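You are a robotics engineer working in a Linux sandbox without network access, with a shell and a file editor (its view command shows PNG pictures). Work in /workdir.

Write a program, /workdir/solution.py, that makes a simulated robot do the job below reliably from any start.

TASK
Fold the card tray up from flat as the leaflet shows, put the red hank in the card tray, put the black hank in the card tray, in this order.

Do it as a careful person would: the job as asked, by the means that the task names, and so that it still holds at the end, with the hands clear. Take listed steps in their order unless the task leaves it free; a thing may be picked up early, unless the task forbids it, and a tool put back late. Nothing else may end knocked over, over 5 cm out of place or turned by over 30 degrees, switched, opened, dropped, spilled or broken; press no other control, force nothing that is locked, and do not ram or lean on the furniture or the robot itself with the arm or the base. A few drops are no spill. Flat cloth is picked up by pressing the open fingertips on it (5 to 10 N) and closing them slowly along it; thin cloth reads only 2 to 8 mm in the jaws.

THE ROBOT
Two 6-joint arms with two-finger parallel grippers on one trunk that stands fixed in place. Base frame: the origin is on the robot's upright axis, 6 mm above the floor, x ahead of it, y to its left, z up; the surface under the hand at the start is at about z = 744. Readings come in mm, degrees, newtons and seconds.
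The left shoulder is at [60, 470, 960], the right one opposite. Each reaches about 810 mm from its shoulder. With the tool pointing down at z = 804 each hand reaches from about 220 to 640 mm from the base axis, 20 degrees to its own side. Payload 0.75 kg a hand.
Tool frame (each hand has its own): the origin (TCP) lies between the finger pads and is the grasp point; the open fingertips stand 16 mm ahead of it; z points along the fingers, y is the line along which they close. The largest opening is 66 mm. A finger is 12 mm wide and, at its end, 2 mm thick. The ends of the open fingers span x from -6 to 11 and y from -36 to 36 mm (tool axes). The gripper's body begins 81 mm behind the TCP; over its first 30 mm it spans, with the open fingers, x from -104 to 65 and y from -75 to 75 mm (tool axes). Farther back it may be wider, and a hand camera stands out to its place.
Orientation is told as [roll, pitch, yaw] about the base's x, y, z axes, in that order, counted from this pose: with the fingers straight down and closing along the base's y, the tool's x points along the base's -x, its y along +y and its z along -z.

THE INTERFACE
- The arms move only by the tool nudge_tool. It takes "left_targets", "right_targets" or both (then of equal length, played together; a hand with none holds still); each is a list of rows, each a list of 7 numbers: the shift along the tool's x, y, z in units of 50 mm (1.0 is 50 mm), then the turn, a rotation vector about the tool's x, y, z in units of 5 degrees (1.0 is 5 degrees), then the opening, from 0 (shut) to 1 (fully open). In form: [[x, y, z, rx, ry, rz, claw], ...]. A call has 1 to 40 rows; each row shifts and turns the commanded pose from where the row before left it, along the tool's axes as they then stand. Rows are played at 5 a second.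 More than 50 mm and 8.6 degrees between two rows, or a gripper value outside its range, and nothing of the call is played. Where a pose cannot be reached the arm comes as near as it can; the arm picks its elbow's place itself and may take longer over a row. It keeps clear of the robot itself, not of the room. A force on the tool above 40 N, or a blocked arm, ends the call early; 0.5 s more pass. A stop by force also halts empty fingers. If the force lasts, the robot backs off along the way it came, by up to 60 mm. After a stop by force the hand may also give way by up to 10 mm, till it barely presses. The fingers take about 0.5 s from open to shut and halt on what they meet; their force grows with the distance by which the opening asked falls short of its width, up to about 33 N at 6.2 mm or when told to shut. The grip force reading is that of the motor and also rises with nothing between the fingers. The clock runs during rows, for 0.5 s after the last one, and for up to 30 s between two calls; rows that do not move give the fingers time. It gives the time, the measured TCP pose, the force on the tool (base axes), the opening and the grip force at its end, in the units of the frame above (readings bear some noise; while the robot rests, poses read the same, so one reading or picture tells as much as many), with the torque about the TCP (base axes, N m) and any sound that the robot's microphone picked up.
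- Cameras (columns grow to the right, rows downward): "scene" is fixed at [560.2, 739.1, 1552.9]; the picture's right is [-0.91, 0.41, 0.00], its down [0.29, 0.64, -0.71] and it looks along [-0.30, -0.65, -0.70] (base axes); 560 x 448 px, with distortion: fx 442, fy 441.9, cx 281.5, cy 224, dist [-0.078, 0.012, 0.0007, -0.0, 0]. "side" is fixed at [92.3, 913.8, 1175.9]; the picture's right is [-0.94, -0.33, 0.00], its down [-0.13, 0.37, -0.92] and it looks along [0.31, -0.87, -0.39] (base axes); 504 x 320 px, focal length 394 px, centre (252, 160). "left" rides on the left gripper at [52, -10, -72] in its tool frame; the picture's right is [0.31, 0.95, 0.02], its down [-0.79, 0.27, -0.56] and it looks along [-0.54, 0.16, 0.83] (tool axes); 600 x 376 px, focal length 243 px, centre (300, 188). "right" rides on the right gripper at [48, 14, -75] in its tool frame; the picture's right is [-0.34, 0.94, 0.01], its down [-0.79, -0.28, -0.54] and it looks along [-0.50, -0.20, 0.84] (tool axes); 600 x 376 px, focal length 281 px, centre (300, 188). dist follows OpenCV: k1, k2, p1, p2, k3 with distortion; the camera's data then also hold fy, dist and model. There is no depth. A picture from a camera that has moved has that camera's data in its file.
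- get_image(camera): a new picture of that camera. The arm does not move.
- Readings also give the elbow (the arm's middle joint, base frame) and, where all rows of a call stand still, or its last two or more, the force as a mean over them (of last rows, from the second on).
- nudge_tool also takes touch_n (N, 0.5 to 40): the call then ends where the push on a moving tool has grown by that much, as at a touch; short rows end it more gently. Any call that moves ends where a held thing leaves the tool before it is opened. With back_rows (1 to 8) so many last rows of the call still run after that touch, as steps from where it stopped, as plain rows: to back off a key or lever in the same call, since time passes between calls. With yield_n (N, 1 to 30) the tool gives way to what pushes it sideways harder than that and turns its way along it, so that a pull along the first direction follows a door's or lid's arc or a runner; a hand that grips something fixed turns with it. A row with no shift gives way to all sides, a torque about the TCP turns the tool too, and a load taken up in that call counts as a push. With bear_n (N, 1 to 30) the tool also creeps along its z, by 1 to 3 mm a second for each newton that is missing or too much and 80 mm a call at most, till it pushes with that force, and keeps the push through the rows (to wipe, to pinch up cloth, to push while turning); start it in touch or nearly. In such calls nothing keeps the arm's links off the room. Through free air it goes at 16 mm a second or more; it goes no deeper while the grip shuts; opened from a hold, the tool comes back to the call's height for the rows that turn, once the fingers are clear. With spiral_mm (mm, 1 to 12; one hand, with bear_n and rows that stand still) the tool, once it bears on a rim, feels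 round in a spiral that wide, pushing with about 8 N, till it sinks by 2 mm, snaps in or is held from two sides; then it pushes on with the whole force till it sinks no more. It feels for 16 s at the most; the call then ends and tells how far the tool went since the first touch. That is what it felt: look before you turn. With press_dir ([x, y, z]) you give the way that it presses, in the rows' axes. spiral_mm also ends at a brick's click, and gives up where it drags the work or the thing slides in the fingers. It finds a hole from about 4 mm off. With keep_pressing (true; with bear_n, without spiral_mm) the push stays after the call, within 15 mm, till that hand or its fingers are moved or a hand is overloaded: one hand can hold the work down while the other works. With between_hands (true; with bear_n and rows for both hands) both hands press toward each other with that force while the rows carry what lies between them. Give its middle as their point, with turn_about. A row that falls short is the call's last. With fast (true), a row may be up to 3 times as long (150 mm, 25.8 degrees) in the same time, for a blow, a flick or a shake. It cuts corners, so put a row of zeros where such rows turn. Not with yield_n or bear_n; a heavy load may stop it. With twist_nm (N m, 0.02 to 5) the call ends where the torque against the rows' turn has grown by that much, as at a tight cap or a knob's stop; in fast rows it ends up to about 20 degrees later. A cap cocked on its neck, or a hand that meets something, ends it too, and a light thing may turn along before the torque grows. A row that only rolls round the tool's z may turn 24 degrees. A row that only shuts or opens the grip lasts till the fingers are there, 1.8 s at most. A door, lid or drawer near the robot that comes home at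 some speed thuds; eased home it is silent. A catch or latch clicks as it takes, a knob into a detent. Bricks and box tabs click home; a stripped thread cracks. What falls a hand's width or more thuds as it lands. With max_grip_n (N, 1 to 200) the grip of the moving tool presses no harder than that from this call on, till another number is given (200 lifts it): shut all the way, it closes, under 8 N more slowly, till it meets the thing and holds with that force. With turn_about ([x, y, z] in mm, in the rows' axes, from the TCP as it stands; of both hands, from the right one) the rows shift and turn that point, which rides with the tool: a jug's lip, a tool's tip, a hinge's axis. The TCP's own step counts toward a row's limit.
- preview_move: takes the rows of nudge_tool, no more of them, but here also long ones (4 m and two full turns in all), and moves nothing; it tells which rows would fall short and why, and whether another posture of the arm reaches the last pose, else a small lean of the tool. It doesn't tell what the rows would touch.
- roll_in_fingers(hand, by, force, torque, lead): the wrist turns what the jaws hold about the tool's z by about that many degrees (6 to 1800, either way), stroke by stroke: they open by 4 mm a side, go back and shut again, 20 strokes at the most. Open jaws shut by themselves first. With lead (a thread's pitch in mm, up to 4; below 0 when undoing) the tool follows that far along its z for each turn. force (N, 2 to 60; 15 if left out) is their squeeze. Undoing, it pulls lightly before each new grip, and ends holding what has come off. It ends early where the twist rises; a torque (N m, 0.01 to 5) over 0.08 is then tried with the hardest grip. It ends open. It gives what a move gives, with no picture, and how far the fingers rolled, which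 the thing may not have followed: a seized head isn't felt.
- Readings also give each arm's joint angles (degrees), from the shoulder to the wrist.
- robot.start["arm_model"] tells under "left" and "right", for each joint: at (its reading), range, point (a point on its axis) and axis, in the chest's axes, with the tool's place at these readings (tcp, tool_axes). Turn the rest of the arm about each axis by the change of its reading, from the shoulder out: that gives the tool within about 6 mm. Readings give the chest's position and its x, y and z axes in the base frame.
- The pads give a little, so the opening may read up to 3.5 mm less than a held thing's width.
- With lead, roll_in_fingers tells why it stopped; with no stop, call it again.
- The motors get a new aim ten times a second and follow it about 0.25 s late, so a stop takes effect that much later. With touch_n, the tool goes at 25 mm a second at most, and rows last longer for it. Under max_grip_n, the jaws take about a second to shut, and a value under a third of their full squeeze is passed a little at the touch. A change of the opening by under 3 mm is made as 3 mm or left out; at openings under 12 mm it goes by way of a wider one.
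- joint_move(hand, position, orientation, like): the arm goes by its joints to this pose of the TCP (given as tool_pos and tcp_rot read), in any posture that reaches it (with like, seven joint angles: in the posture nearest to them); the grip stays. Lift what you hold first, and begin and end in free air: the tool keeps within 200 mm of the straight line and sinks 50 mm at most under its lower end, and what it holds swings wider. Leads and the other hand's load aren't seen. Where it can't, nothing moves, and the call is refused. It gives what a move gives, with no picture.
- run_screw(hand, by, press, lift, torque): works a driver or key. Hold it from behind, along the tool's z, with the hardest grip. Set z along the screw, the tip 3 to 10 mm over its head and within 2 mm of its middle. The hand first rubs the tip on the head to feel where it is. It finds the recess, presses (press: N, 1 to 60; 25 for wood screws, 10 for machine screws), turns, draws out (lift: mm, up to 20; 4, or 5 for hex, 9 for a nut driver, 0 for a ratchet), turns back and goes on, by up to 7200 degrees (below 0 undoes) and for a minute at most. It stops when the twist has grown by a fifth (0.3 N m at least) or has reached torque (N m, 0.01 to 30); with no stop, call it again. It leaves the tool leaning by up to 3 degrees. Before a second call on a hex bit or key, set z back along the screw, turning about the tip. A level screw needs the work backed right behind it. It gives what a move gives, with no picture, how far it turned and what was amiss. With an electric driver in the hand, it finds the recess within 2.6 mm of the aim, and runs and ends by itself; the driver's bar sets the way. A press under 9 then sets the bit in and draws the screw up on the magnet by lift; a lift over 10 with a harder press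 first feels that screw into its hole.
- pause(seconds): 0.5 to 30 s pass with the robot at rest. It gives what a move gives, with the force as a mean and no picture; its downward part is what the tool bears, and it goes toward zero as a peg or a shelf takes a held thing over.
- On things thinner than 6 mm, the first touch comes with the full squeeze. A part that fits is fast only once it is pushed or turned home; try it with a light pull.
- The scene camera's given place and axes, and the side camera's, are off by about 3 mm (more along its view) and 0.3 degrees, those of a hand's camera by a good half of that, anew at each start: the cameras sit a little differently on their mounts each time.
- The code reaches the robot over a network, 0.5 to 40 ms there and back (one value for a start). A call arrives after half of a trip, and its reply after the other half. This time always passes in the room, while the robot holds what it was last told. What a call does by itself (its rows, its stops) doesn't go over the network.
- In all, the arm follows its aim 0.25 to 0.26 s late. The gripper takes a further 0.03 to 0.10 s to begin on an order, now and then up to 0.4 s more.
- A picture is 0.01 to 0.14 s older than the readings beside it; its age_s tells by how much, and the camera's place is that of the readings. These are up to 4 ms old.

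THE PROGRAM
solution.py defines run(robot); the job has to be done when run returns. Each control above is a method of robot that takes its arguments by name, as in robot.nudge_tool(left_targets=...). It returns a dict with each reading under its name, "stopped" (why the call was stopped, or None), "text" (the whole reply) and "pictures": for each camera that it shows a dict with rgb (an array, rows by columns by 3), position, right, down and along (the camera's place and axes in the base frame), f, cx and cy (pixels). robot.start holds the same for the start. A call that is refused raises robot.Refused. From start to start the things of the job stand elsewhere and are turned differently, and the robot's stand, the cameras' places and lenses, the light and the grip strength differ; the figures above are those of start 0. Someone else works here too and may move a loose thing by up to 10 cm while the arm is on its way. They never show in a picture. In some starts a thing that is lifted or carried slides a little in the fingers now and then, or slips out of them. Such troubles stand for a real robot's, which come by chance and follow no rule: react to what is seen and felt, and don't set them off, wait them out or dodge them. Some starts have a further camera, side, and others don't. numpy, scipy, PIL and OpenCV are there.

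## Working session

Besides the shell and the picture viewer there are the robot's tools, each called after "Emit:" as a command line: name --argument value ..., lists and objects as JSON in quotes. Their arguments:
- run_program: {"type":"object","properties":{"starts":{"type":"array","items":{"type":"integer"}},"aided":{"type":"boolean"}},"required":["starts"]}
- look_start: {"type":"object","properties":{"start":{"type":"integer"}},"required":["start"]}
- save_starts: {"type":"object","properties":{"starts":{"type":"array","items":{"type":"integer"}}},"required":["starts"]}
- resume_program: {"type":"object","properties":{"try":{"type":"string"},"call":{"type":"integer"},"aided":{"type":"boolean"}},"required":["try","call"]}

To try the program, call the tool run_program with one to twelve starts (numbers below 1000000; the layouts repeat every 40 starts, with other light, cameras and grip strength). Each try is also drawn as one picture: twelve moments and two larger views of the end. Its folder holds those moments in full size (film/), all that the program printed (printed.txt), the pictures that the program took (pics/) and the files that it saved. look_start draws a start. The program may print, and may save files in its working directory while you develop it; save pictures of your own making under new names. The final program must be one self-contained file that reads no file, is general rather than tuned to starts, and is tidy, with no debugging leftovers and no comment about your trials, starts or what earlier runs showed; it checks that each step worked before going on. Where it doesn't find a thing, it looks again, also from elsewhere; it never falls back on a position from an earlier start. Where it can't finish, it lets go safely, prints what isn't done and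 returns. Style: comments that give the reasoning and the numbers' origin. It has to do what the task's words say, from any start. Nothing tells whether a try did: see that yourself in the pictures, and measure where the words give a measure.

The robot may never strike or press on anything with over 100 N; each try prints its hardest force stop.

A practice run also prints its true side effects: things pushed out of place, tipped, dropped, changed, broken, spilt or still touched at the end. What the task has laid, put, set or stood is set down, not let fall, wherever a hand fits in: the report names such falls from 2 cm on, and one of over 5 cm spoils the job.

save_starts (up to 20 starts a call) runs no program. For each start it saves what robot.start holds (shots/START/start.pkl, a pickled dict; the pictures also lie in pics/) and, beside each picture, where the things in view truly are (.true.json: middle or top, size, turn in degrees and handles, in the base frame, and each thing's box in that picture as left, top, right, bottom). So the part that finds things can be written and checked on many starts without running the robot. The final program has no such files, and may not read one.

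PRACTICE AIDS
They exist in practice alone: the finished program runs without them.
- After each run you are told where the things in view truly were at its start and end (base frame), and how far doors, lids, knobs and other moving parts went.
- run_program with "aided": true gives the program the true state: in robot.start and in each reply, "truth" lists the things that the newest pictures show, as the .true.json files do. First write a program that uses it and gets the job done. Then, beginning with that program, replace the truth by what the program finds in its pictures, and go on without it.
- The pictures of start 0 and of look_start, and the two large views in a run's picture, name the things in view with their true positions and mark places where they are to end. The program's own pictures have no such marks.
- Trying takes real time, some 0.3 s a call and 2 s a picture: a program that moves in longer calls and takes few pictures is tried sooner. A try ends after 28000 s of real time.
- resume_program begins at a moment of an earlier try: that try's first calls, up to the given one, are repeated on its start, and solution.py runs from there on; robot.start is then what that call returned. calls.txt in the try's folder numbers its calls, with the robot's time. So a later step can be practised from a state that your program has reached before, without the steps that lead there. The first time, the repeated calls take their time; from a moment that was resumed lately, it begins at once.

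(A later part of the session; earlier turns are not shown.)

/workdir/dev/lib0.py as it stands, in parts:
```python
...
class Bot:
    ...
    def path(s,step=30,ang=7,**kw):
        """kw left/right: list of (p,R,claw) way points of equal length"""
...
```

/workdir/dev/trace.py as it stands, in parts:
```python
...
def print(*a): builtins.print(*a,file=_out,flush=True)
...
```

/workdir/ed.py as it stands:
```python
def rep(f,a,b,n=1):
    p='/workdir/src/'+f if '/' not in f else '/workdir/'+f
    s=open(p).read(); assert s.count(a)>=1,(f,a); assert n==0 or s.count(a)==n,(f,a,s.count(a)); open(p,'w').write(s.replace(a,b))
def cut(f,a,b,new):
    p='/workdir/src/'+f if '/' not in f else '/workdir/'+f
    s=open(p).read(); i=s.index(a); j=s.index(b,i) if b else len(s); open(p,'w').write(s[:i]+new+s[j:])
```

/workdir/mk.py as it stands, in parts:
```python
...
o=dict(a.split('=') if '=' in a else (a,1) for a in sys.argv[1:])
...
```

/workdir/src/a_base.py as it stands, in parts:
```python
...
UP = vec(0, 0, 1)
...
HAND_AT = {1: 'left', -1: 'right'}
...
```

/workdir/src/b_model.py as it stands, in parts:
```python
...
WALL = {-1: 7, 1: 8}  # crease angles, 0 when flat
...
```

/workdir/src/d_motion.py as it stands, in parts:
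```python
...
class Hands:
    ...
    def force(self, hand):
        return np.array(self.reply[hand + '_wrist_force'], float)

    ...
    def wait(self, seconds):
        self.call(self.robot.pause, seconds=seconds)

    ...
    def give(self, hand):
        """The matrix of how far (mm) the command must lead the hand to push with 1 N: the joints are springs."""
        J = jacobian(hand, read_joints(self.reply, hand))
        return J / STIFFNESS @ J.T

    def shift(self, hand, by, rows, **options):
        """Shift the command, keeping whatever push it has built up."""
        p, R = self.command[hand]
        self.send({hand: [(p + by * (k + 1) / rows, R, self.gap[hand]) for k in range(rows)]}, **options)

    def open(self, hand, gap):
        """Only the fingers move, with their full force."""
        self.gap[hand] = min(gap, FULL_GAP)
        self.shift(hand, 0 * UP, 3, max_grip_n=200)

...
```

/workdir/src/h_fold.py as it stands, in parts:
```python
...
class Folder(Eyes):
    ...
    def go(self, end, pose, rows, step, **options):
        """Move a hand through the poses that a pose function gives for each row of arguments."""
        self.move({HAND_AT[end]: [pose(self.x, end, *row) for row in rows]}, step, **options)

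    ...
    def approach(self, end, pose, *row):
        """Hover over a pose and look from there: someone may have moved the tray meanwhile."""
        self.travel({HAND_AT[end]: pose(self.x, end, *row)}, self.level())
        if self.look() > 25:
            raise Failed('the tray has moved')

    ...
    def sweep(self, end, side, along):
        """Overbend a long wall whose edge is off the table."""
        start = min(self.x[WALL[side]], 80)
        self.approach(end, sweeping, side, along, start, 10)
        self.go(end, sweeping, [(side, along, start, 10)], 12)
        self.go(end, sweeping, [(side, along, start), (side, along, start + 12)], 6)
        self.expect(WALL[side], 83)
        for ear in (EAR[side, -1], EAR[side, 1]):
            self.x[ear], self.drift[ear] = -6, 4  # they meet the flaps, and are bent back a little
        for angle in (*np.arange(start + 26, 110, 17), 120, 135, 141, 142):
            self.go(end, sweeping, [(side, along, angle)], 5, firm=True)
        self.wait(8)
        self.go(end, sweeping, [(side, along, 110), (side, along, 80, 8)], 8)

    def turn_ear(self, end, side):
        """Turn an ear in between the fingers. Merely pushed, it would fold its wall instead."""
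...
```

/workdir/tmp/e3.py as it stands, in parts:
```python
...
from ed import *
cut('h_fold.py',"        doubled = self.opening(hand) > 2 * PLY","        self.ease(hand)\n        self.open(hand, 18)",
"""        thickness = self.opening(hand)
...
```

```bash
cd /workdir && cat src/f_poses.py src/g_plan.py src/e_look.py
```

```text
# ---------------------------------------------------------------- where the hands go
# `end` also names the hand on that side. Each hand leans toward its own shoulder, for reach and to leave the
# other one room. A finger flares by 19 degrees along the tool's x and by 25 on its outer face.

def on_tray(x, tip, R, gap=0.0, finger=0):
    return placed(to_base(x, tip), rot_z(x[2]) @ R, gap, finger)


def outward(side, angle):
    """The way from a long wall's crease to its free edge (tray axes)."""
    return vec(side * cos(angle), 0, sin(angle))


def standing_by(x, end):
    tip = vec(np.clip(x[0] - 40, 320, 400), x[1] + end * 200, x[3] + 120)
    return placed(tip, leaning(0, 0, -end * 25), FULL_GAP)


def holding(x, end, across, along, lean=25):
    """The shut fingers on the card. If the tray's end points far from the shoulder, the hand leans that way less."""
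    swing = np.interp(-end * x[2], (15, 35), (0, 40))
    return on_tray(x, (across, along, 6), rot_z(end * swing) @ leaning(0, 0, -end * lean))


def prising(x, end, side, along, off=0.0, up=0.0):
    """The outer finger's lowest corner at the foot of a long wall's edge; the other finger is 14 mm up."""
    _, width, height = x[SIZE]
    R = leaning(-end * 90, -12 * side, -end * 26)
    tip = side * (width / 2 + height * cos(x[WALL[side]]) + off), along, up + 4.8 * abs(R[2, 0])
    return on_tray(x, tip, R, FULL_GAP, end * side)


def sweeping(x, end, side, along, angle, off=0.0):
    """The outer finger behind a long wall, reaching far enough past its edge for the wall to lag a little."""
    _, width, height = x[SIZE]
    edge = vec(side * (width / 2 + off), along, CARD / 2) + height * outward(side, angle)
    past = np.interp(angle, (20, 35, 70, 95), (14, 19, 19, 13))
    tip = edge - past * outward(side, max(angle, 78)) + CARD / 2 * outward(side, angle - 90)
    gap = np.interp(angle, (30, 60), (FULL_GAP, 50))
    return on_tray(x, tip, leaning(-end * 90, -5 * side, -end * 22), gap, end * side)


def pinching(x, end, side, gap=0.0, depth=25.0, roll=0.0):
    """The fingers astride a standing long wall, with the tray rolled up about its opposite edge."""
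    _, width, height = x[SIZE]
    tilt, rolled, pivot = rot_y(side * (90 - x[WALL[side]])), rot_y(-side * roll), vec(-side * width / 2, 0, 0)
    tip = vec(side * width / 2, end * 35, CARD / 2) + tilt @ UP * (height - depth)
    return on_tray(x, pivot + rolled @ (tip - pivot), rolled @ tilt @ leaning(-end * 90, 0, -end * 20), gap)


def straddling(x, end, side, angle, gap, up=14.0):
    """The fingers astride an ear, far enough out that their flare clears the long wall."""
    length, width, _ = x[SIZE]
    tilt = rot_y(side * np.interp(angle, (0, 45, 120), (7, 6, 0)))
    tip = tilt @ vec(-side * sin(angle) * 0.35 * width, end * cos(angle) * 0.35 * width, up)
    return on_tray(x, vec(side * width / 2, end * (length / 2 - PLY), 0) + tip,
                   tilt @ leaning(side * end * (angle - 90)), gap)


def wedging(x, end, side, under, angle):
    """The lower finger's tip under an end flap, `under` mm in from its hem."""
    length, _, height = x[SIZE]
    radius = 2 * height + PLY - under
    tip = side * np.interp(angle, (10, 50), (45, 30)), end * (length / 2 + radius * cos(angle)), radius * sin(angle)
    return on_tray(x, tip, leaning(0, 0, -end * 45), FULL_GAP, end)


def righting(x, end, side, off):
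    """The outer finger beside a standing long wall."""
    _, width, height = x[SIZE]
    tip = side * (width / 2 + CARD / 2 + off), end * 45, height - 12
    return on_tray(x, tip, leaning(end * 90, 0, -end * 15), 30, -end * side)


TUCK_AT = 10  # across the tray; the holding hand is off the middle the other way, so that the grippers pass


def tucking(x, end, outer, bent, along=42.0, pinched=False, off=0.0):
    """The leading finger on an inner wall, `along` mm from its crease, with that wall `bent` from upright.

    When pinched, the trailing finger backs the outer wall, which sets the lean and the opening.
    """
    length, _, height = x[SIZE]

    def way(angle):  # in from the end's crease, and up
        return vec(-cos(angle), sin(angle))

    lead = (vec(0, CARD / 2) + height * way(outer) + 2 * PLY * way((outer + 90 + bent) / 2)
            + along * way(90 + bent) + 2 * way(bent))
    span = lead - min(height - 14, lead[1]) * way(outer) - CARD / 2 * way(outer - 90) if pinched else 60 * way(150)
    R = leaning(0, 0, -end * np.degrees(np.arctan2(span[1], span[0])))
    return on_tray(x, (TUCK_AT, end * (length / 2 + off - lead[0]), lead[1]), R, np.linalg.norm(span), -end)


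def squeezing(x, end, up, gap, off=0.0):
    """The fingers astride a doubled end wall, the trailing one against its outside."""
    return on_tray(x, (TUCK_AT, end * (x[SIZE[0]] / 2 + off - max(PLY, (gap - CARD) / 2)), up), DOWNWARD, gap)


def seating(x, end, up):
    """The shut fingers on top of a doubled end wall."""
    length, _, height = x[SIZE]
    return on_tray(x, (TUCK_AT, end * (length / 2 - 5), height + up), leaning(-end * 90, 0, -end * 5))


def floor_hold(x, end):
    """Where a hand holds the floor as near its own end as its flare allows: across, along, lean."""
    length, width, height = x[SIZE]
    return 40 - width / 2, end * (length / 2 - 13 - 0.87 * height), 20


def flap_hold(x, end):
    return 0, end * (x[SIZE[0]] / 2 + 35), 20


def laying(x, end, side, gap):
    """A hank beside a long wall. Leaning toward that wall lets the finger's outer face go down along it."""
    across = side * min(gap / 2 + 14, x[SIZE[1]] / 2 - gap / 2 - 13)  # the other finger needs 20 mm between the hanks
    return on_tray(x, (across, 0, 10), leaning(-end * 90, side * 17, -end * 8), gap)


def overlooking(x, end, place):
    """The hand's camera looks outward past the fingers, and has a hank at this place wholly in view."""
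    hand = HAND_AT[end]
    way = unit(place - shoulder(hand)[:2])
    R = leaning(np.degrees(np.arctan2(way[1], way[0])))
    return reachable(hand, placed(vec(*place - 75 * way, x[3] + 200), R, FULL_GAP))


def grasping(x, end, hank, spin, lean):
    """The open fingers on either side of a hank's waist, leaning toward the shoulder."""
    middle, heading = hank
    R = leaning(heading + spin, *lean * unit(middle - shoulder(HAND_AT[end])[:2]))
    return lifted(placed(vec(*middle, x[3]), R, FULL_GAP), x[3] + 5)


# ---------------------------------------------------------------- finding room
# A step's needs are the hands' poses at its extremes, as (end, pose), and points that the card will pass, as
# (None, points). The shoulders are so far apart, and the robot's platform so near, that the tray often has to
# be drawn to another place for a step.

BEST_PLACE = vec(390, 0, 0)  # both arms reach all of the tray there


def wall_needs(x, side, end, along):
    """Prising `along` mm from the middle, toward the working hand. Flat ears may reach under the platform."""
    ears = np.concatenate([folded(x)[EAR[side, each]][0] for each in SIGNS]) + 40 * UP
    return [(-end, holding(x, -end, -25 * side, end * (along - 32))), (end, prising(x, end, side, end * along, 14)),
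            (end, sweeping(x, end, side, end * along, 25, 10)), (end, sweeping(x, end, side, end * along, 140)),
            (None, ears)]


def ear_needs(x, end):
    return [(-end, holding(x, -end, *flap_hold(x, -end)))] + [
        (end, straddling(x, end, side, angle, 40)) for side in SIGNS for angle in (0, 145)]


def flap_needs(x, end, side):
    return [(-end, pinching(x, -end, side, 44)), (end, wedging(x, end, side, -15, 4)),
            (end, wedging(x, end, side, 22, 90))]


def tuck_needs(x, end):
    return [(-end, holding(x, -end, *floor_hold(x, -end))), (end, tucking(x, end, 45, -50, off=34)),
            (end, squeezing(x, end, 20, 30))] + [(end, righting(x, end, side, 15)) for side in SIGNS]


def hank_needs(x, end, side):
    """A finger needs 35 mm between the tray and a hank that is to be picked up."""
    corners = np.array([(1, 1, 0), (1, -1, 0), (-1, -1, 0), (-1, 1, 0)]) * (x[SIZE][[1, 0, 2]] / 2 + 35) + x[3] * UP
    return [(end, laying(x, end, side, 48)), (None, np.linspace(corners, np.roll(corners, 1, 0), 7).reshape(-1, 3))]


def reach_needs(x):
    return [need for end in SIGNS for need in ear_needs(x, end) + tuck_needs(x, end)]


def stacked(places):
    turns = Rotation.from_euler('z', places[:, 2:], degrees=True).as_matrix()
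    return turns, places * (1, 1, 0)


def off_hanks(points, hanks):
    """How far points are from the nearest hank, seen from above. A hank is about 130 by 48 mm."""
    distance = np.full(points.shape[:-1], 1e3)
    for middle, angle in hanks:
        d, axis = points[..., :2] - middle, vec(cos(angle), sin(angle))
        distance = np.minimum(distance, np.linalg.norm(d - np.clip(d @ axis, -42, 42)[..., None] * axis, axis=-1) - 25)
    return distance


def hand_points(p, R, gap):
    """The corners of fingertip, finger, rail and the cameras on either side of the wrist."""
    half = np.array([(3, gap / 2 + 3, 16), (20, gap / 2 + 17, -18), (-16, gap / 2 + 17, -18), (30, gap / 2 + 29, -54),
                     (-30, gap / 2 + 29, -54), (20, 75, -81), (-20, 75, -81), (20, 75, -110), (-20, 75, -110),
                     (80, 25, -65), (80, 25, -110), (-104, 25, -96), (-104, 25, -140)])
    return np.r_[half, half * (1, -1, 1)] @ R.T + p


def room(x, needs, places, hanks):
    """The least clearance (mm) that a step would have, for each of the tray's places."""
    origin = x.copy()
    origin[PLACE] = 0
    turns, shifts = stacked(places)
    clearances = []
    for end, need in needs(origin):
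        points = (hand_points(*need) if end else need) @ turns.transpose(0, 2, 1) + shifts[:, None]
        clearances.append(np.maximum(points[..., 0] - PLATFORM_FRONT, points[..., 2] - PLATFORM_TOP).min(1) - 5)
        clearances.append(np.maximum(off_hanks(points, hanks), 3 * (points[..., 2] - x[3] - 28)).min(1))
        if end:  # the hand also hovers over the pose
            clearances += [to_spare(HAND_AT[end], turns @ need[0] + shifts + up * UP, turns @ need[1]) - less
                           for up, less in ((0, 0), (50, 6))]
    return np.min(clearances, 0)


def free_places(x, footprint, hanks):
    """Places for the tray, its present one first, and a cost for each in the units of `room`.

    The table is sure to be there only between where the blank and the hanks lay, and toward the leaflet behind
    them. The floor stays within that, and it costs much to go nearer to the leaflet than the blank did.
    """
    steps = np.meshgrid(np.arange(-120, 121, 8), np.arange(-168, 169, 14), np.arange(-40, 41, 4))
    places = x[PLACE] + np.r_[np.zeros((1, 3)), np.stack(steps, -1).reshape(-1, 3)]
    origin = x.copy()
    origin[PLACE] = 0
    turns, shifts = stacked(places)
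    corners = (corner_table(folded(origin))[0] @ turns.transpose(0, 2, 1) + shifts[:, None])[..., :2]

    def beyond(points, known, angles):
        ways = np.array([cos(angles), sin(angles)])
        return ((points @ ways).max(1) - (known @ ways).max(0)).max(1)

    behind = beyond(corners, footprint, np.arange(-40, 41, 10))
    table = np.vstack([footprint, footprint + (50, 0)] + [middle for middle, _ in hanks])
    overhang = beyond(corners[:, :4], table, np.arange(0, 360, 2))
    edges = np.concatenate([corners, (corners + np.roll(corners, 1, 1)) / 2], 1)
    free = (overhang < -5) & (behind < 70) & (off_hanks(edges, hanks).min(1) > 10)
    free &= corners[..., 0].min(1) > PLATFORM_FRONT + 5
    free[0] = True
    cost = 0.15 * np.maximum(behind - 20, 0) + 0.03 * np.linalg.norm((places - BEST_PLACE) * (1, 1, 3), axis=1)
    return places[free], cost[free]


# ---------------------------------------------------------------- looking

GOOD_FIT = 0.75  # the share of the outline that has to match
LIKE_A_HANK = 0.62  # hanks score 0.7 to 1, other things seldom over 0.6


class Eyes(Hands):
    """Keeps x, the estimate of tray, cameras and arms, up to date."""

    def __init__(self, robot):
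        super().__init__(robot)
        self.palettes = {}
        pictures = robot.start['pictures']
        self.fixed = {name: np.array(pictures[name]['position']) for name in ('scene', 'side') if name in pictures}
        for name, picture in pictures.items():
            Shot(name, picture, robot.start, self.palettes)
        self.x[PLACE + TABLE + SIZE] = 400, 0, 0, 747, 215, 145, 57
        self.drift = np.zeros(UNKNOWNS)  # how far each unknown may change between two looks
        self.drift[PLACE] = 30, 30, 10
        self.unsure = []  # creases that a hand has worked since the last look
        self.hanks = {}
        self.footprint = None

    def shoot(self, *names):
        return [Shot(name, self.robot.get_image(camera=name)['pictures'][name], self.reply, self.palettes)
                for name in names]

    def level(self):
        """The height at which the fingertips clear the tray."""
        height = self.x[SIZE[2]] * (2 if set(self.unsure) & set(OUTER.values()) else 1)
        return max(self.x[3] + height, corner_table(folded(self.x))[0][:, 2].max()) + 20

    def park(self, *hands):
        """High over the table, where the arm hides the least of it from the fixed cameras."""
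        table = np.mgrid[250:601:50, -300:301:50, 747:748].reshape(3, -1).T

        def hidden(hand, pose):
            q = joints_for(hand, pose)
            elbow = shoulder(hand) + rot_z(-SIDE[hand] * q[0]) @ rot_y(q[1]) @ UPPER_ARM
            joints = [shoulder(hand), elbow, pose[0] + HAND * UP, pose[0]]
            arm = np.linspace(joints[:-1], joints[1:], 4).reshape(-1, 3)
            return sum((np.linalg.norm(np.cross(unit(table - eye)[:, None], arm - eye), axis=-1) < 65).any(1).mean() / k
                       for k, eye in enumerate(self.fixed.values(), 1))

        self.travel({hand: min(((vec(x, SIDE[hand] * y, 1030), leaning(-30 * SIDE[hand]), FULL_GAP)
                                for x, y in ((300, 430), (150, 230), (420, 430), (270, 600))),
                               key=lambda pose: hidden(hand, pose)) for hand in hands or SIDE}, self.x[3] + 140)

    def survey(self):
        """Find the blank, and calibrate cameras and arms on its outline."""
        spread = np.zeros(UNKNOWNS)
        spread[PLACE + TABLE + SIZE] = 50, 50, 20, 8, 20, 12, 5
        for name in self.fixed:  # the errors of mounts and joints are as the robot's description gives them
            spread[MOUNT[name]] = 3, 3, 6, 0.35, 0.35, 0.35
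        self.park()
        shots = self.shoot(*self.fixed)
        guess = find_tray(shots, self.x, np.arange(-88, 90, 4) - self.x[2], (0.92, 1, 1.08))
        matchers = [(match_outline, shot) for shot in shots]
        x = refine(guess, guess, spread, matchers, (10, 6, 3))[0]
        for hand, end in SIDE.items():
            # Views that differ in every joint tell the joints' errors apart.
            for spin, lean_x, lean_y, aim, height in ((90, 10, 10, (-30, 150), 130), (135, 5, 25, (20, 80), 130),
                                                      (90, 5, 42, (0, 90), 100), (90, 0, 20, (-30, -20), 110),
                                                      (45, 15, 25, (0, 20), 170), (0, 10, 15, (-90, 30), 130)):
                R = leaning(-end * spin, lean_x, -end * lean_y)
                tip = to_base(x, aim[0], end * aim[1], 0) + R[:, 2] * height / R[2, 2]
                tip[:2] = np.clip(tip[:2], (290, -400), (400, 400))
                self.travel({hand: reachable(hand, placed(tip, R, FULL_GAP))}, x[3] + 80)
                matchers.append((match_outline, *self.shoot(hand)))
            matchers += [(match_fingers, shot) for _, shot in matchers[-2:]]
            spread[MOUNT[hand] + ZERO[hand]] = 1.5, 2, 2.5, 0.17, 0.17, 0.17, 1.5, 0.6, 0.6, 3, 2, 2
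            self.park(hand)
        shots = self.shoot(*self.fixed)
        if refine(x, x, self.drift / 100, [(match_outline, shot) for shot in shots], (2,))[1] < GOOD_FIT:
            raise Failed('the blank was not found, or it was moved meanwhile')
        x, fit = refine(x, guess, spread, matchers, (40, 25, 15, 8, 5, 3, 3))
        if fit < GOOD_FIT:
            raise Failed('the pictures of the blank do not agree')
        self.x, self.footprint = x, corner_table(folded(x))[0][:, :2]
        for colour in ('red', 'black'):
            self.spot(colour, [shot for match, shot in matchers if match is match_outline])

    def expect(self, crease, angle):
        """A hand works this crease: the next look tries all its angles, and favours this one."""
        self.x[crease], self.drift[crease] = angle, 4
        self.unsure.append(crease)

    def doubt(self):
        """The next look tries all angles of every crease that has been worked and is not locked."""
        self.unsure = [crease for crease in CREASES if self.drift[crease]]

    def look(self):
        """Find the tray's place and its creases' angles anew. Gives how far it has moved."""
        # A hank in the fingers fills that hand's picture.
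        shots = self.shoot(*self.fixed, *(hand for hand in SIDE if not self.carries(hand)))
        x, fit = self.fitted(shots, self.x)
        if fit < GOOD_FIT:
            self.doubt()
            found = find_tray(shots[:len(self.fixed)], self.x, range(-48, 49, 4))
            x, fit = max(self.fitted(shots, self.x), self.fitted(shots, found), key=lambda result: result[1])
        if fit < GOOD_FIT - 0.15:
            raise Failed('the tray could not be made out')
        moved = np.linalg.norm((x - self.x)[PLACE] * (1, 1, 2))
        self.x, self.unsure = x, []
        return moved

    def fitted(self, shots, x):
        matchers, expected = [(match_outline, shot) for shot in shots], x
        x = refine(x, x, self.drift * (np.arange(UNKNOWNS) < 3), matchers, (14, 7))[0]
        for crease in sorted(set(self.unsure)) * min(2, len(set(self.unsure))):
            guesses = np.tile(x, (25, 1))
            guesses[:, crease] = np.arange(-10, 87, 4)
            x = max(guesses, key=lambda guess: agreement(shots, guess) - 10 * abs(guess - expected)[crease])
        x, fit = refine(x, x, self.drift, matchers, (9, 5, 4))
        x[CREASES] = np.minimum(x[CREASES], 89)  # no crease rests beyond a right angle
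        return x, fit

    def spot(self, colour, shots):
        """Note where a hank lies, by the best of the pictures that agree. Tells whether it was seen."""
        found = [hank for hank in (find_hank(shot, self.x, colour) for shot in shots) if hank[0] > LIKE_A_HANK]
        if found:
            self.hanks[colour] = max(found, key=lambda hank: hank[0] + sum(
                fit - LIKE_A_HANK for fit, middle, _ in found if np.linalg.norm(middle - hank[1]) < 40))[1:]
        return bool(found)

    def take_stock(self):
        """After a mishap: look at everything anew, with the arms out of the way."""
        self.park()
        self.doubt()
        self.look()
        shots = self.shoot(*self.fixed)
        for colour in self.hanks:
            self.spot(colour, shots)

    def look_over(self, place):
        """A picture from high over a place, by the nearer hand."""
        end = 1 if place[1] > 0 else -1
        self.park(HAND_AT[-end])
        self.travel({HAND_AT[end]: overlooking(self.x, end, place)}, self.level())
        return self.shoot(HAND_AT[end])

    def seek(self, colour):
        """Find a hank: where it is thought to be, else in the tray or on any part of the table."""
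        known = [self.hanks[colour][0]] if colour in self.hanks else []
        table = [vec(x, end * y) for end in SIGNS for x, y in ((330, 250), (520, 300), (430, 520))]
        for place in known + [self.x[:2]] + table:
            if self.spot(colour, self.look_over(place) + self.shoot(*self.fixed)):
                seen = self.hanks[colour][0]  # what looks like it from afar is looked at again from right above
                if np.linalg.norm(seen - place) < 40 or self.spot(colour, self.look_over(seen)):
                    return
        raise Failed(f'the {colour} hank is nowhere to be seen')
```

```bash
cd /workdir && cat src/i_pack.py; cat dev/sweeps.py; cat s.sh; cat mk.py; cat dev/trace.py
```

```text
# ---------------------------------------------------------------- the whole job

class Packer(Folder):
    """Folds the tray and lays the hanks in it."""

    def __init__(self, robot):
        super().__init__(robot)
        self.packed = {}  # colour -> where that hank lies in the tray (tray axes)

    def in_tray(self, colour):
        """Note a hank as packed if it was last seen with both ends inside the walls."""
        middle, heading = self.hanks[colour]
        ends = to_tray(self.x, vec(*middle, 0) + np.outer(SIGNS, 52 * rot_z(heading)[:, 0]))
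        if (abs(ends[:, :2]) < self.x[SIZE][1::-1] / 2 - 10).all():
            self.packed[colour] = ends.mean(0)
            del self.hanks[colour]
        return colour in self.packed

    def pack(self, colour):
        self.seek(colour)
        self.look()
        if self.in_tray(colour):
            return
        end = 1 if self.hanks[colour][0][1] > 0 else -1
        sides = [-1 if place[0] > 0 else 1 for place in self.packed.values()] or [1, -1]
        side = self.make_room(hank_needs, [(end, side) for side in sides])[1]
        self.park(HAND_AT[-end])
        self.pick(end, colour)
        self.lay(end, side, colour)
        self.seek(colour)
        self.look()
        if not self.in_tray(colour):
            raise Failed(f'the {colour} hank does not lie inside the walls')

    def pick(self, end, colour):
        hand = HAND_AT[end]

        def grip():
            poses = [grasping(self.x, end, self.hanks[colour], spin, lean)
                     for lean in range(0, 41, 10) for spin in (0, 180)]
            # Upright if that is in reach, with the hand's bulkier side away from the leaflet, and turning little.
            facing = unit(self.footprint.mean(0) + (280, 0) - self.hanks[colour][0]) + 0.3 * self.pose(hand)[1][:2, 0]
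            return max(poses, key=lambda pose: min(25, room(self.x, lambda x: [(end, pose)], np.zeros((1, 3)), [])[0])
                       - 100 * pose[1][2, 2] + pose[1][:2, 0] @ facing)

        for _ in range(3):  # a last look from just above it; the camera looks backward
            before, pose = self.hanks[colour][0], lifted(grip(), self.level())
            self.travel({hand: reachable(hand, shifted(pose, 30 * pose[1][:, 0]))}, self.level())
            if not self.spot(colour, self.shoot(hand)):
                raise Failed(f'the {colour} hank is not where it was seen')
            if np.linalg.norm(self.hanks[colour][0] - before) < 20:
                break
        pose = grip()
        self.travel({hand: pose}, self.level())
        self.move({hand: [lifted(pose, self.x[3] + 45)]}, 12)
        self.move({hand: [pose]}, 6, touch_n=8)
        self.open(hand, 0)
        if not 25 < self.opening(hand) < 60 or self.tip(hand)[2] > self.x[3] + 22:
            self.open(hand, FULL_GAP)
            raise Failed(f'the {colour} hank is not between the fingers')

    def lay(self, end, side, colour):
        """Lower the hank till it touches, and let go only below the walls' tops."""
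        hand, width = HAND_AT[end], self.opening(HAND_AT[end])
        for _ in range(4):  # it is carried 10 mm higher, as it may slide down between the fingers
            self.travel({hand: laying(self.x, end, side, width)[:2] + (0,)}, self.level() + 10, carrying=True)
            if self.look() > 8:
                continue
            goal = laying(self.x, end, side, width)[:2] + (0,)
            self.move({hand: [lifted(goal, self.level())]}, 10, carrying=True)
            for touch in (6, 8, 10):  # the first touches may be no more than a brush against the wall
                if self.pose(hand)[0][2] > goal[0][2] + touch - 3:
                    self.move({hand: [goal]}, 5, carrying=True, touch_n=touch)
            if to_tray(self.x, self.tip(hand))[2] < self.x[SIZE[2]] - 6:
                self.open(hand, width + 10)
                self.hanks[colour] = self.tip(hand)[:2], self.x[2] + 90
                return self.back_out(hand)
        raise Failed(f'the {colour} hank does not go into the tray')

    def back_out(self, hand):
        """Out along the fingers: they taper, so that way they catch on nothing."""
        pose = self.pose(hand)
        rise = np.clip(self.level() - self.tip(hand)[2], 0, 60)
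        self.move({hand: [shifted(pose, pose[1][:, 2] * rise / min(pose[1][2, 2], -0.7))]}, 10)

    def let_go(self):
        """After a mishap: stop pushing, set down what is carried, and take the hands off the work."""
        for hand in sorted(SIDE, key=self.holds):
            with suppress(Failed, self.robot.Refused):
                self.ease(hand)
                if self.carries(hand):
                    drop = self.tip(hand)[2] - self.x[3] - 6
                    self.move({hand: [shifted(self.pose(hand), -drop * UP)]}, 5, touch_n=8)
                if self.opening(hand) > self.gap[hand] + 0.8:
                    self.open(hand, self.opening(hand) + 14)
                self.back_out(hand)
            with suppress(Failed, self.robot.Refused):
                self.stand_by(SIDE[hand])

    def to_do(self):
        """The steps that are left, by what was last seen, in the leaflet's and the task's order."""
        x, steps = self.x, []
        if self.footprint is None:
            steps.append(('find the blank', self.survey, ()))
        flat = [side for side in SIGNS if x[WALL[side]] < WALL_UP]
        if flat:
            begun = [side for side in flat if x[WALL[side]] > 4]
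            steps.append((f'raise {len(flat)} long wall(s)', self.raise_wall, begun or flat))
        ends = [end for end in (1, -1) if end not in self.locked]
        steps += [(f'turn in the {HAND_AT[end]} {name} ear', self.turn_ear, (end, side)) for end in ends
                  for side, name in ((-1, 'front'), (1, 'back')) if x[EAR[side, end]] < EAR_IN and x[OUTER[end]] < 15]
        steps += [(f'raise the {HAND_AT[end]} flap', self.raise_flap, (end,))
                  for end in ends if x[OUTER[end]] < FLAP_UP]
        steps += [(f'close the {HAND_AT[end]} end', self.close_end, (end,)) for end in reversed(ends)]
        return steps + [(f'put the {colour} hank in', self.pack, (colour,))
                        for colour in ('red', 'black') if colour not in self.packed]

    def work(self):
        """Do the first step that is left, over and over. Each ends with a look, so one that failed comes again."""
        tries, upset = Counter(), False
        while self.to_do() and tries[self.to_do()[0][0]] < 6:
            tries[self.to_do()[0][0]] += 1
            try:
                if upset and self.footprint is not None:
                    self.take_stock()
                upset = False
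                _, step, arguments = self.to_do()[0]
                step(*arguments)
            except (Failed, self.robot.Refused) as why:
                print(f'While trying to {self.to_do()[0][0]}: {why}')
                upset = True
                self.let_go()
        if self.to_do():
            self.let_go()
            print('Not done: ' + '; '.join(what for what, _, _ in self.to_do()))
        with suppress(Failed, self.robot.Refused):
            self.park()


def run(robot):
    Packer(robot).work()
import glob,re,sys
for f in sorted(glob.glob('runs/'+sys.argv[1]+'_*/out.txt')):
    t=open(f).read(); st={}; o=[]
    m=re.search(r'\n    \[([^\]]*)\]',t); size=[round(float(v)) for v in m.group(1).split(',')[4:7]] if m else ''
    first=True
    for l in t.split('\n'):
        s=l.split('TRUE')[-1] if 'TRUE' in l or l.startswith(' ') else ''
        for k,v in re.findall(r'\b(F|B|lf|lb|rf|rb|[LR][oti])(-?\d+)\b',s): st[k]=int(v)
        m=re.search(r'sweep\[(-?\d) -?\d+ 142\] e(\[[^\]]*\]).* f(\[[^\]]*\])',l)
        if m: o.append(f"{max(st.get('F',0),st.get('B',0))} f{m.group(3)}")
        if 'tucki[86 1 ' in l and first: o.append(f"| up {st['F']} {st['B']}")
        if 'tucki[88 150 17' in l and first: first=False; k='R' if st['Rt']>st['Lt'] else 'L'; o.append(f"top {st[k+'t']} inner {st[k+'i']} walls {st['F']} {st['B']}")
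    print(f.split('/')[1].replace('start',''),size,' '.join(o))
#!/bin/bash
# s.sh RUNPREFIX : one-paragraph summary per start
for d in /workdir/runs/$1*; do python3 - $d <<'PY'
import sys,re
o=[]
for l in open(sys.argv[1]+'/out.txt'):
    l=l.rstrip()
    if l.startswith('=='):
        n=re.match(r'== (\w+)',l).group(1); c=re.search(r'call (\d+)',l).group(1)
        o.append({'survey':'S','raise_wall':'W'+c,'prise':'p','sweep':'s','draw':'d','turn_ear':'E'+c,'raise_flap':'F'+c,'close_end':'C'+c,'pack':'P'+c,'pick':'k','let_go':''}[n])
    elif l.startswith('While'): o.append('<'+l.split(': ',1)[1][:70]+'>')
    elif '>>' in l and 'held thing' not in l and 'touch' not in l and 'passed its' not in l: o.append('*'*l.count('click') if 'click' in l else '{'+l[6:90]+'}')
    elif l.startswith(('END','Not','Trace')) or 'Error' in l: o.append('\n   '+l[:130])
print(sys.argv[1].split('_')[-1],' '.join(o))
PY
done
"""python mk.py [stop=STEP] [from=RUN:CALL] [x=dev/file.py] [final]"""
import sys,glob,pickle
o=dict(a.split('=') if '=' in a else (a,1) for a in sys.argv[1:])
s=''.join(open(f).read() for f in sorted(glob.glob('/workdir/src/*.py')))
if 'final' not in o:
    snap,n=None,0
    if 'from' in o:
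        r,n=o['from'].split(':'); n=int(n); snap=pickle.load(open(f'/workdir/runs/{r}/snaps.pkl','rb'))[n]
    s+=f"\nN0={n}; STOP={o.get('stop')!r}; SNAP={snap!r}\n"+open('/workdir/dev/trace.py').read()
    if 'x' in o: s+=open(o['x']).read()
compile(s,'s','exec'); open('/workdir/solution.py','w').write(s)

# ======== dev harness (logs only)
import builtins,pickle,time,traceback
np.set_printoptions(precision=0,suppress=True,linewidth=200)
_out=open('out.txt','w'); _t0=time.time()
def print(*a): builtins.print(*a,file=_out,flush=True)
def I(v): return '['+' '.join(f'{a:.0f}' for a in np.ravel(v))+']'
SH={'front wall':('F',7),'back wall':('B',8),'left front ear':('lf',10),'left back ear':('lb',12),'right front ear':('rf',9),'right back ear':('rb',11),'left outer wall':('Lo',16),'left wall top':('Lt',17),'left inner wall':('Li',18),'right outer wall':('Ro',13),'right wall top':('Rt',14),'right inner wall':('Ri',15)}
class Spy:
    def __init__(s,robot):
        s.robot=robot; s.Refused=robot.Refused; s.start=robot.start; s.T={}; s.log=[]; s.n=N0; s.take(s.start); s.last={}
    def take(s,r):
        for t in r.pop('truth',[]): s.T[t['name']]=t
        if 'left_tool_pos' in r: s.r={k:v for k,v in r.items() if k not in('pictures','truth','text','arm_model')}
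    def __getattr__(s,name):
        def f(**kw):
            r=getattr(s.robot,name)(**kw); s.n+=1; s.take(r)
            if name=='get_image':
                p=dict(r['pictures'][kw['camera']]); p['png']=cv2.imencode('.png',p.pop('rgb'))[1]
                s.log.append(dict(cam=kw['camera'],pic=p,r=s.r,T=dict(s.T),n=s.n,x=s.w.x.copy()))
            else:
                ex=[l for l in r['text'].split('\n') if not l.startswith(('time','left_','right_','chest','left joints','right joints','truth','stops so far')) and 'as much as was asked' not in l]
                if ex: print('   >>',s.n,[e.replace('approached as far as the arm can','')[:150] for e in ex])
            return r
        return f
    def state(s,full=False):
        if 'card tray' not in s.T: return ''
        c=s.T['card tray']; now={v:round(s.T['card tray '+k]['now']) for k,(v,i) in SH.items() if 'card tray '+k in s.T}
        now['|']=f"{c['centre'][0]:.0f},{c['centre'][1]:.0f} y{(c['yaw']+180)%180-90:.0f}"+(f" t{c['tilt']}" if c['tilt'] else '')
        o=' '.join(f'{k}{v}' for k,v in now.items() if (v if full else v!=s.last.get(k,0))); s.last=now
        return o
class Traced(Packer):
    def note(s,tag,h): print(f' {s.robot.n} {h[0]} {tag}',I(to_tray(s.x,s.tip(h))),'f'+I(s.force(h)@rot_z(s.x[2])),f'g{s.opening(h):.1f}',s.robot.state())
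    def go(s,end,pose,rows,step,**k):
        try: Packer.go(s,end,pose,rows,step,**k)
        finally: g=pose(s.x,end,*rows[-1]); s.note(pose.__name__[:5]+I(rows[-1])+' e'+I((s.pose(HAND_AT[end])[0]-g[0])@rot_z(s.x[2])),HAND_AT[end])
    def shift(s,h,by,rows,**k):
        try: Packer.shift(s,h,by,rows,**k)
        finally: s.note('bear' if 'bear_n' in k else 'shift',h)
    def fitted(s,shots,x):
        r=Packer.fitted(s,shots,x); s.fits.append(round(r[1],2)); return r
    def look(s):
        s.fits=[]
        try: return Packer.look(s)
        finally: print(f'look {s.robot.n}',s.fits,I(s.x[:3]),' '.join(f'{v}{s.x[i]:.0f}' for v,i in SH.values() if abs(s.x[i])>.5),' TRUE',s.robot.state(True))
    def spot(s,c,shots):
        r=Packer.spot(s,c,shots); t=s.robot.T.get(c+' hank')
        print('spot',s.robot.n,c,r and (I(s.hanks[c][0]),round(s.hanks[c][1])%180),t and (I(t['centre']),t['yaw']%180,t['tilt'])); return r
    def make_room(s,needs,options):
        r=Packer.make_room(s,needs,options); print('room',needs.__name__,r,I(room(s.x,lambda x:needs(x,*r),s.x[None,PLACE],list(s.hanks.values())))); return r
def _wrap(name):
    def f(s,*a):
        if name in _TOP: SNAPS[s.robot.n]=pickle.dumps({k:v for k,v in s.__dict__.items() if k not in('robot','reply')})
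        print(f"== {name}{I(np.hstack(a)) if a and name not in('pack','pick') else a} call {s.robot.n} t={s.reply['time']:.0f} real={time.time()-_t0:.0f}")
        if name==STOP: raise KeyboardInterrupt
        getattr(Packer,name)(s,*a)
        if name=='survey': print('   ',s.x[:7].round(1).tolist(),s.x[43:].round(1).tolist(),s.robot.T.get('card tray'))
    setattr(Traced,name,f)
_TOP=('survey','raise_wall','turn_ear','raise_flap','close_end','pack'); SNAPS={}
for _n in _TOP+('draw','prise','sweep','pick','let_go'): _wrap(_n)
def run(robot):
    spy=Spy(robot); spy.start.setdefault('pictures',{})
    try:
        w=spy.w=Traced(spy)
        if SNAP: w.__dict__.update(pickle.loads(SNAP))
        experiment(w) if 'experiment' in globals() else w.work()
        print(f"END call {spy.n} t={w.reply['time']:.0f} real={time.time()-_t0:.0f}",spy.state(True))
    except KeyboardInterrupt: pass
    except Exception: print(traceback.format_exc())
    finally: pickle.dump(dict(log=spy.log),open('log.pkl','wb')); pickle.dump(SNAPS,open('snaps.pkl','wb'))
```

```bash
cd /workdir && ls runs | tail -30; python dev/sweeps.py '0[56][2679]'; grep -n "sweep" runs/062_*/out.txt | head -40
```

```text
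059_start169
059_start170
059_start171
059_start174
059_start175
059_start179
059_start185
059_start186
059_start195
060_start175
061_start203
061_start207
061_start216
061_start220
061_start221
061_start224
061_start229
061_start230
061_start232
061_start234
061_start236
061_start237
062_start203
063_start203
064_start203
065_start203
066_start203
067_start203
068_start203
069_start203
052_1  
056_1 [213, 137, 53] 140 f[-8 -2 9] 141 f[5 0 12] | up 82 82 top 95 inner 44 walls 86 86
056_13 [221, 143, 62] 140 f[5 4 7] 140 f[-6 1 8] | up 82 80 top 88 inner 46 walls 86 86
056_17 [237, 153, 59] 144 f[2 -3 14] 145 f[-9 -7 11] | up 84 85 top 100 inner 28 walls 86 86
056_24 [212, 149, 56] 144 f[0 -4 13] 143 f[-9 -5 9] | up 83 83 top 98 inner 41 walls 86 86
056_29 [201, 135, 53] 141 f[4 -4 12] 143 f[-5 1 14] | up 84 83 top 1 inner 1 walls 83 82
056_33 [223, 141, 63] 143 f[-5 -0 10] 141 f[2 3 12] | up 83 82 top 98 inner 34 walls 86 86
056_37 [197, 149, 54] 141 f[-6 -0 9] 142 f[1 -1 13] | up 81 84 top 99 inner 29 walls 86 86
056_5 [224, 139, 60] 143 f[-10 3 9] 143 f[7 -3 11] | up 83 83 top 100 inner 30 walls 86 86
057_124 [208, 154, 64] 142 f[4 2 10] 142 f[-9 3 6] | up 82 82 top 98 inner 33 walls 86 86
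057_126 [229, 136, 57] 138 f[-8 -0 7] 141 f[4 -0 12] | up 80 81 top 82 inner 73 walls 84 84
057_128 [223, 140, 56] 141 f[-7 2 11] 141 f[2 -4 11] | up 82 82 top 94 inner 43 walls 86 86
057_132 [233, 131, 53] 141 f[-16 1 8] 142 f[6 2 8] | up 82 83 top 93 inner 50 walls 86 86
057_138 [206, 152, 54] 140 f[1 -1 12] 143 f[-9 -4 11] | up 83 82 top 98 inner 33 walls 86 86
057_142 [217, 144, 63] 142 f[5 -1 11] 143 f[-6 2 9] | up 82 83 top 94 inner 52 walls 86 86
057_143 [235, 145, 53] 143 f[0 -1 15] 138 f[-5 -4 10] | up 80 85 top 98 inner 39 walls 86 86
057_147 [205, 136, 54] 139 f[-9 0 9] 139 f[3 -1 10] | up 82 81 top 98 inner 30 walls 86 86
057_148 [230, 142, 61] 140 f[3 -4 11] 143 f[-6 -0 10] | up 83 82 top 98 inner 51 walls 86 86
057_151 [236, 138, 59] 141 f[-10 3 7] 142 f[6 5 9] | up 82 82 top 98 inner 38 walls 86 86
057_158 [207, 147, 54] 143 f[-9 5 12] 143 f[9 -8 8] | up 83 84 top 100 inner 24 walls 86 86
057_159 [217, 136, 57] 141 f[-10 1 9] 142 f[3 -0 10] | up 82 81 top 98 inner 49 walls 86 86
059_124 [210, 154, 64] 142 f[4 -0 10] 143 f[-12 4 8] | up 83 82 top 99 inner 36 walls 86 86
059_169 [238, 152, 55] 140 f[-7 -1 10] 140 f[4 -0 11] | up 86 82 top 100 inner 15 walls 86 86
059_170 [217, 145, 56] 140 f[-7 -0 8] 142 f[4 -3 11] | up 82 82 top 99 inner 37 walls 86 86
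059_171 [207, 148, 60] 143 f[-3 -1 12] 142 f[7 5 9] | up 84 83 top 100 inner 27 walls 86 86
059_174 [228, 149, 63] 142 f[-7 -1 8] 142 f[4 1 10] | up 82 83 top 101 inner 42 walls 86 86
059_175 [239, 154, 61] 143 f[-9 -3 10] 142 f[6 -4 7] | up 83 83 top 100 inner 29 walls 87 87
059_179 [200, 152, 56] 141 f[5 -0 11] 144 f[-9 -4 11] | up 85 82 top 98 inner 35 walls 86 86
059_185 [204, 145, 58] 142 f[-8 -1 8] 142 f[4 -4 9] | up 83 82 top 100 inner 21 walls 86 86
059_186 [214, 145, 56] 142 f[-6 -0 9] 140 f[7 -3 5] | up 82 81 top 99 inner 30 walls 86 86
059_195 [217, 152, 59] 142 f[-6 -2 9] 137 f[3 1 8] | up 82 80 top 80 inner 67 walls 85 84
062_203 [196, 151, 63] 140 f[-8 -6 8] 139 f[3 -0 8] | up 81 81 top 93 inner 34 walls 86 86
066_203  | up 79 80 top 46 inner 99 walls 82 82
067_203  
069_203  
37:== sweep[-1 -1 15] call 79 t=117 real=123
39: 85 r sweep[-1 15 25 10] e[-1 -2 1] [-108 12 14] f[1 1 1] g66.1 
40: 86 r sweep[-1 15 37] e[-3 5 2] [-95 19 24] f[-5 -2 -1] g63.3 B34
41: 87 r sweep[-1 15 51] e[-9 6 -5] [-94 20 27] f[-4 0 -0] g56.0 B40
42: 88 r sweep[-1 15 68] e[-5 5 -1] [-77 19 41] f[-8 0 1] g51.5 B64
43: 89 r sweep[-1 15 85] e[1 -2 -0] [-56 12 50] f[-9 -2 0] g51.5 B85 |512,-23 y5
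44: 90 r sweep[-1 15 102] e[1 -2 -1] [-41 13 51] f[-10 -4 -0] g51.5 B102 rf1 Ro1 |513,-23 y5 t1
45: 91 r sweep[-1 15 120] e[4 -1 2] [-23 13 50] f[-10 -4 1] g51.5 B122 |513,-23 y6
46: 92 r sweep[-1 15 135] e[5 -1 5] [-12 14 45] f[-9 -5 3] g51.5 B135 rb-1 Ro0
47: 93 r sweep[-1 15 141] e[4 -1 7] [-9 14 43] f[-9 -6 7] g51.5 B138 lb-5 rb-5
48: 94 r sweep[-1 15 142] e[4 -0 6] [-8 14 41] f[-8 -6 8] g51.2 B140 lb-10 rb-10
49: 96 r sweep[-1 15 80 8] e[3 -7 -12] [-65 8 37] f[5 5 -2] g51.0 B83 lb-1 rb-1
106:== sweep[1 1 70] call 185 t=273 real=321
108: 191 l sweep[1 70 27 10] e[-2 -1 -1] [104 71 15] f[1 -0 1] g65.8 
109: 192 l sweep[1 70 39] e[3 4 -5] [94 75 19] f[8 -6 -2] g61.3 F36
110: 193 l sweep[1 70 53] e[2 6 -2] [85 77 32] f[2 -0 -3] g53.8 F53
111: 194 l sweep[1 70 70] e[8 4 -3] [77 75 40] f[9 -4 -4] g51.0 F64
112: 195 l sweep[1 70 87] e[2 1 -1] [57 72 50] f[5 -1 -3] g51.0 F85
113: 196 l sweep[1 70 104] e[3 -0 1] [44 71 53] f[7 -1 -3] g51.2 F100
114: 197 l sweep[1 70 120] e[-0 -2 5] [27 69 52] f[8 -4 -1] g51.0 F118
115: 198 l sweep[1 70 135] e[-2 -3 4] [14 67 44] f[5 -1 0] g51.0 F134 rf0
116: 199 l sweep[1 70 141] e[-0 -3 5] [13 67 41] f[2 1 7] g51.0 F137 lf-4 rf-4
117: 200 l sweep[1 70 142] e[-1 -4 4] [12 67 39] f[3 -0 8] g50.7 F139 lf-9 rf-9
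118: 202 l sweep[1 70 80 8] e[-11 -1 -8] [57 69 40] f[-4 4 1] g50.7 F85 lf-1 rf-1
```

```bash
cd /workdir && diff -rq src bak061; python - <<'EOF'
import sys
sys.path.insert(0,'/workdir')
from ed import *
rep('h_fold.py','''        start = min(self.x[WALL[side]], 80)
        self.approach(end, sweeping, side, along, start, 10)''','''        hand, start = HAND_AT[end], min(self.x[WALL[side]], 80)
        self.approach(end, sweeping, side, along, start, 10)''')
rep('h_fold.py','''            self.go(end, sweeping, [(side, along, angle)], 5, firm=True)
        self.wait(8)
''','''            self.go(end, sweeping, [(side, along, angle)], 5, firm=True)
        # The last degrees take about 15 N. They are given straight down, which does not drag the tray.
        self.shift(hand, self.give(hand) @ -UP * np.clip(15 - self.force(hand)[2], 0, 8), 5)
        self.wait(8)
''')
EOF
diff src/h_fold.py bak061/h_fold.py; python mk.py && echo built
cat > dev/sweeps.py <<'EOF'
import glob,re,sys
for f in sorted(glob.glob('runs/'+sys.argv[1]+'_*/out.txt')):
    t=open(f).read(); st={}; o=[]
    m=re.search(r'\n    \[([^\]]*)\]',t); size=[round(float(v)) for v in m.group(1).split(',')[4:7]] if m else ''
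    first=True; nxt=False
    for l in t.split('\n'):
        s=l.split('TRUE')[-1] if 'TRUE' in l or l.startswith(' ') else ''
        for k,v in re.findall(r'\b(F|B|lf|lb|rf|rb|[LR][oti])(-?\d+)\b',s): st[k]=int(v)
        if nxt and ' shift ' in l: o.append(f"-> {max(st.get('F',0),st.get('B',0))} f"+re.search(r' f(\[[^\]]*\])',l).group(1)+(' '+l.split('|')[1] if '|' in l else '')+';')
        m=re.search(r'sweep\[(-?\d) -?\d+ 142\] e(\[[^\]]*\]).* f(\[[^\]]*\])',l)
        nxt=bool(m)
        if m: o.append(f"{max(st.get('F',0),st.get('B',0))} f{m.group(3)}")
        if 'tucki[86 1 ' in l and first: o.append(f"| up {st['F']} {st['B']}")
        if 'tucki[88 150 17' in l and first: first=False; k='R' if st['Rt']>st['Lt'] else 'L'; o.append(f"top {st[k+'t']} inner {st[k+'i']} walls {st['F']} {st['B']}")
    print(f.split('/')[1].replace('start',''),size,' '.join(o))
EOF
```

```text
163c163
<         hand, start = HAND_AT[end], min(self.x[WALL[side]], 80)
---
>         start = min(self.x[WALL[side]], 80)
172,173d171
<         # The last degrees take about 15 N. They are given straight down, which does not drag the tray.
<         self.shift(hand, self.give(hand) @ -UP * np.clip(15 - self.force(hand)[2], 0, 8), 5)
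built
```

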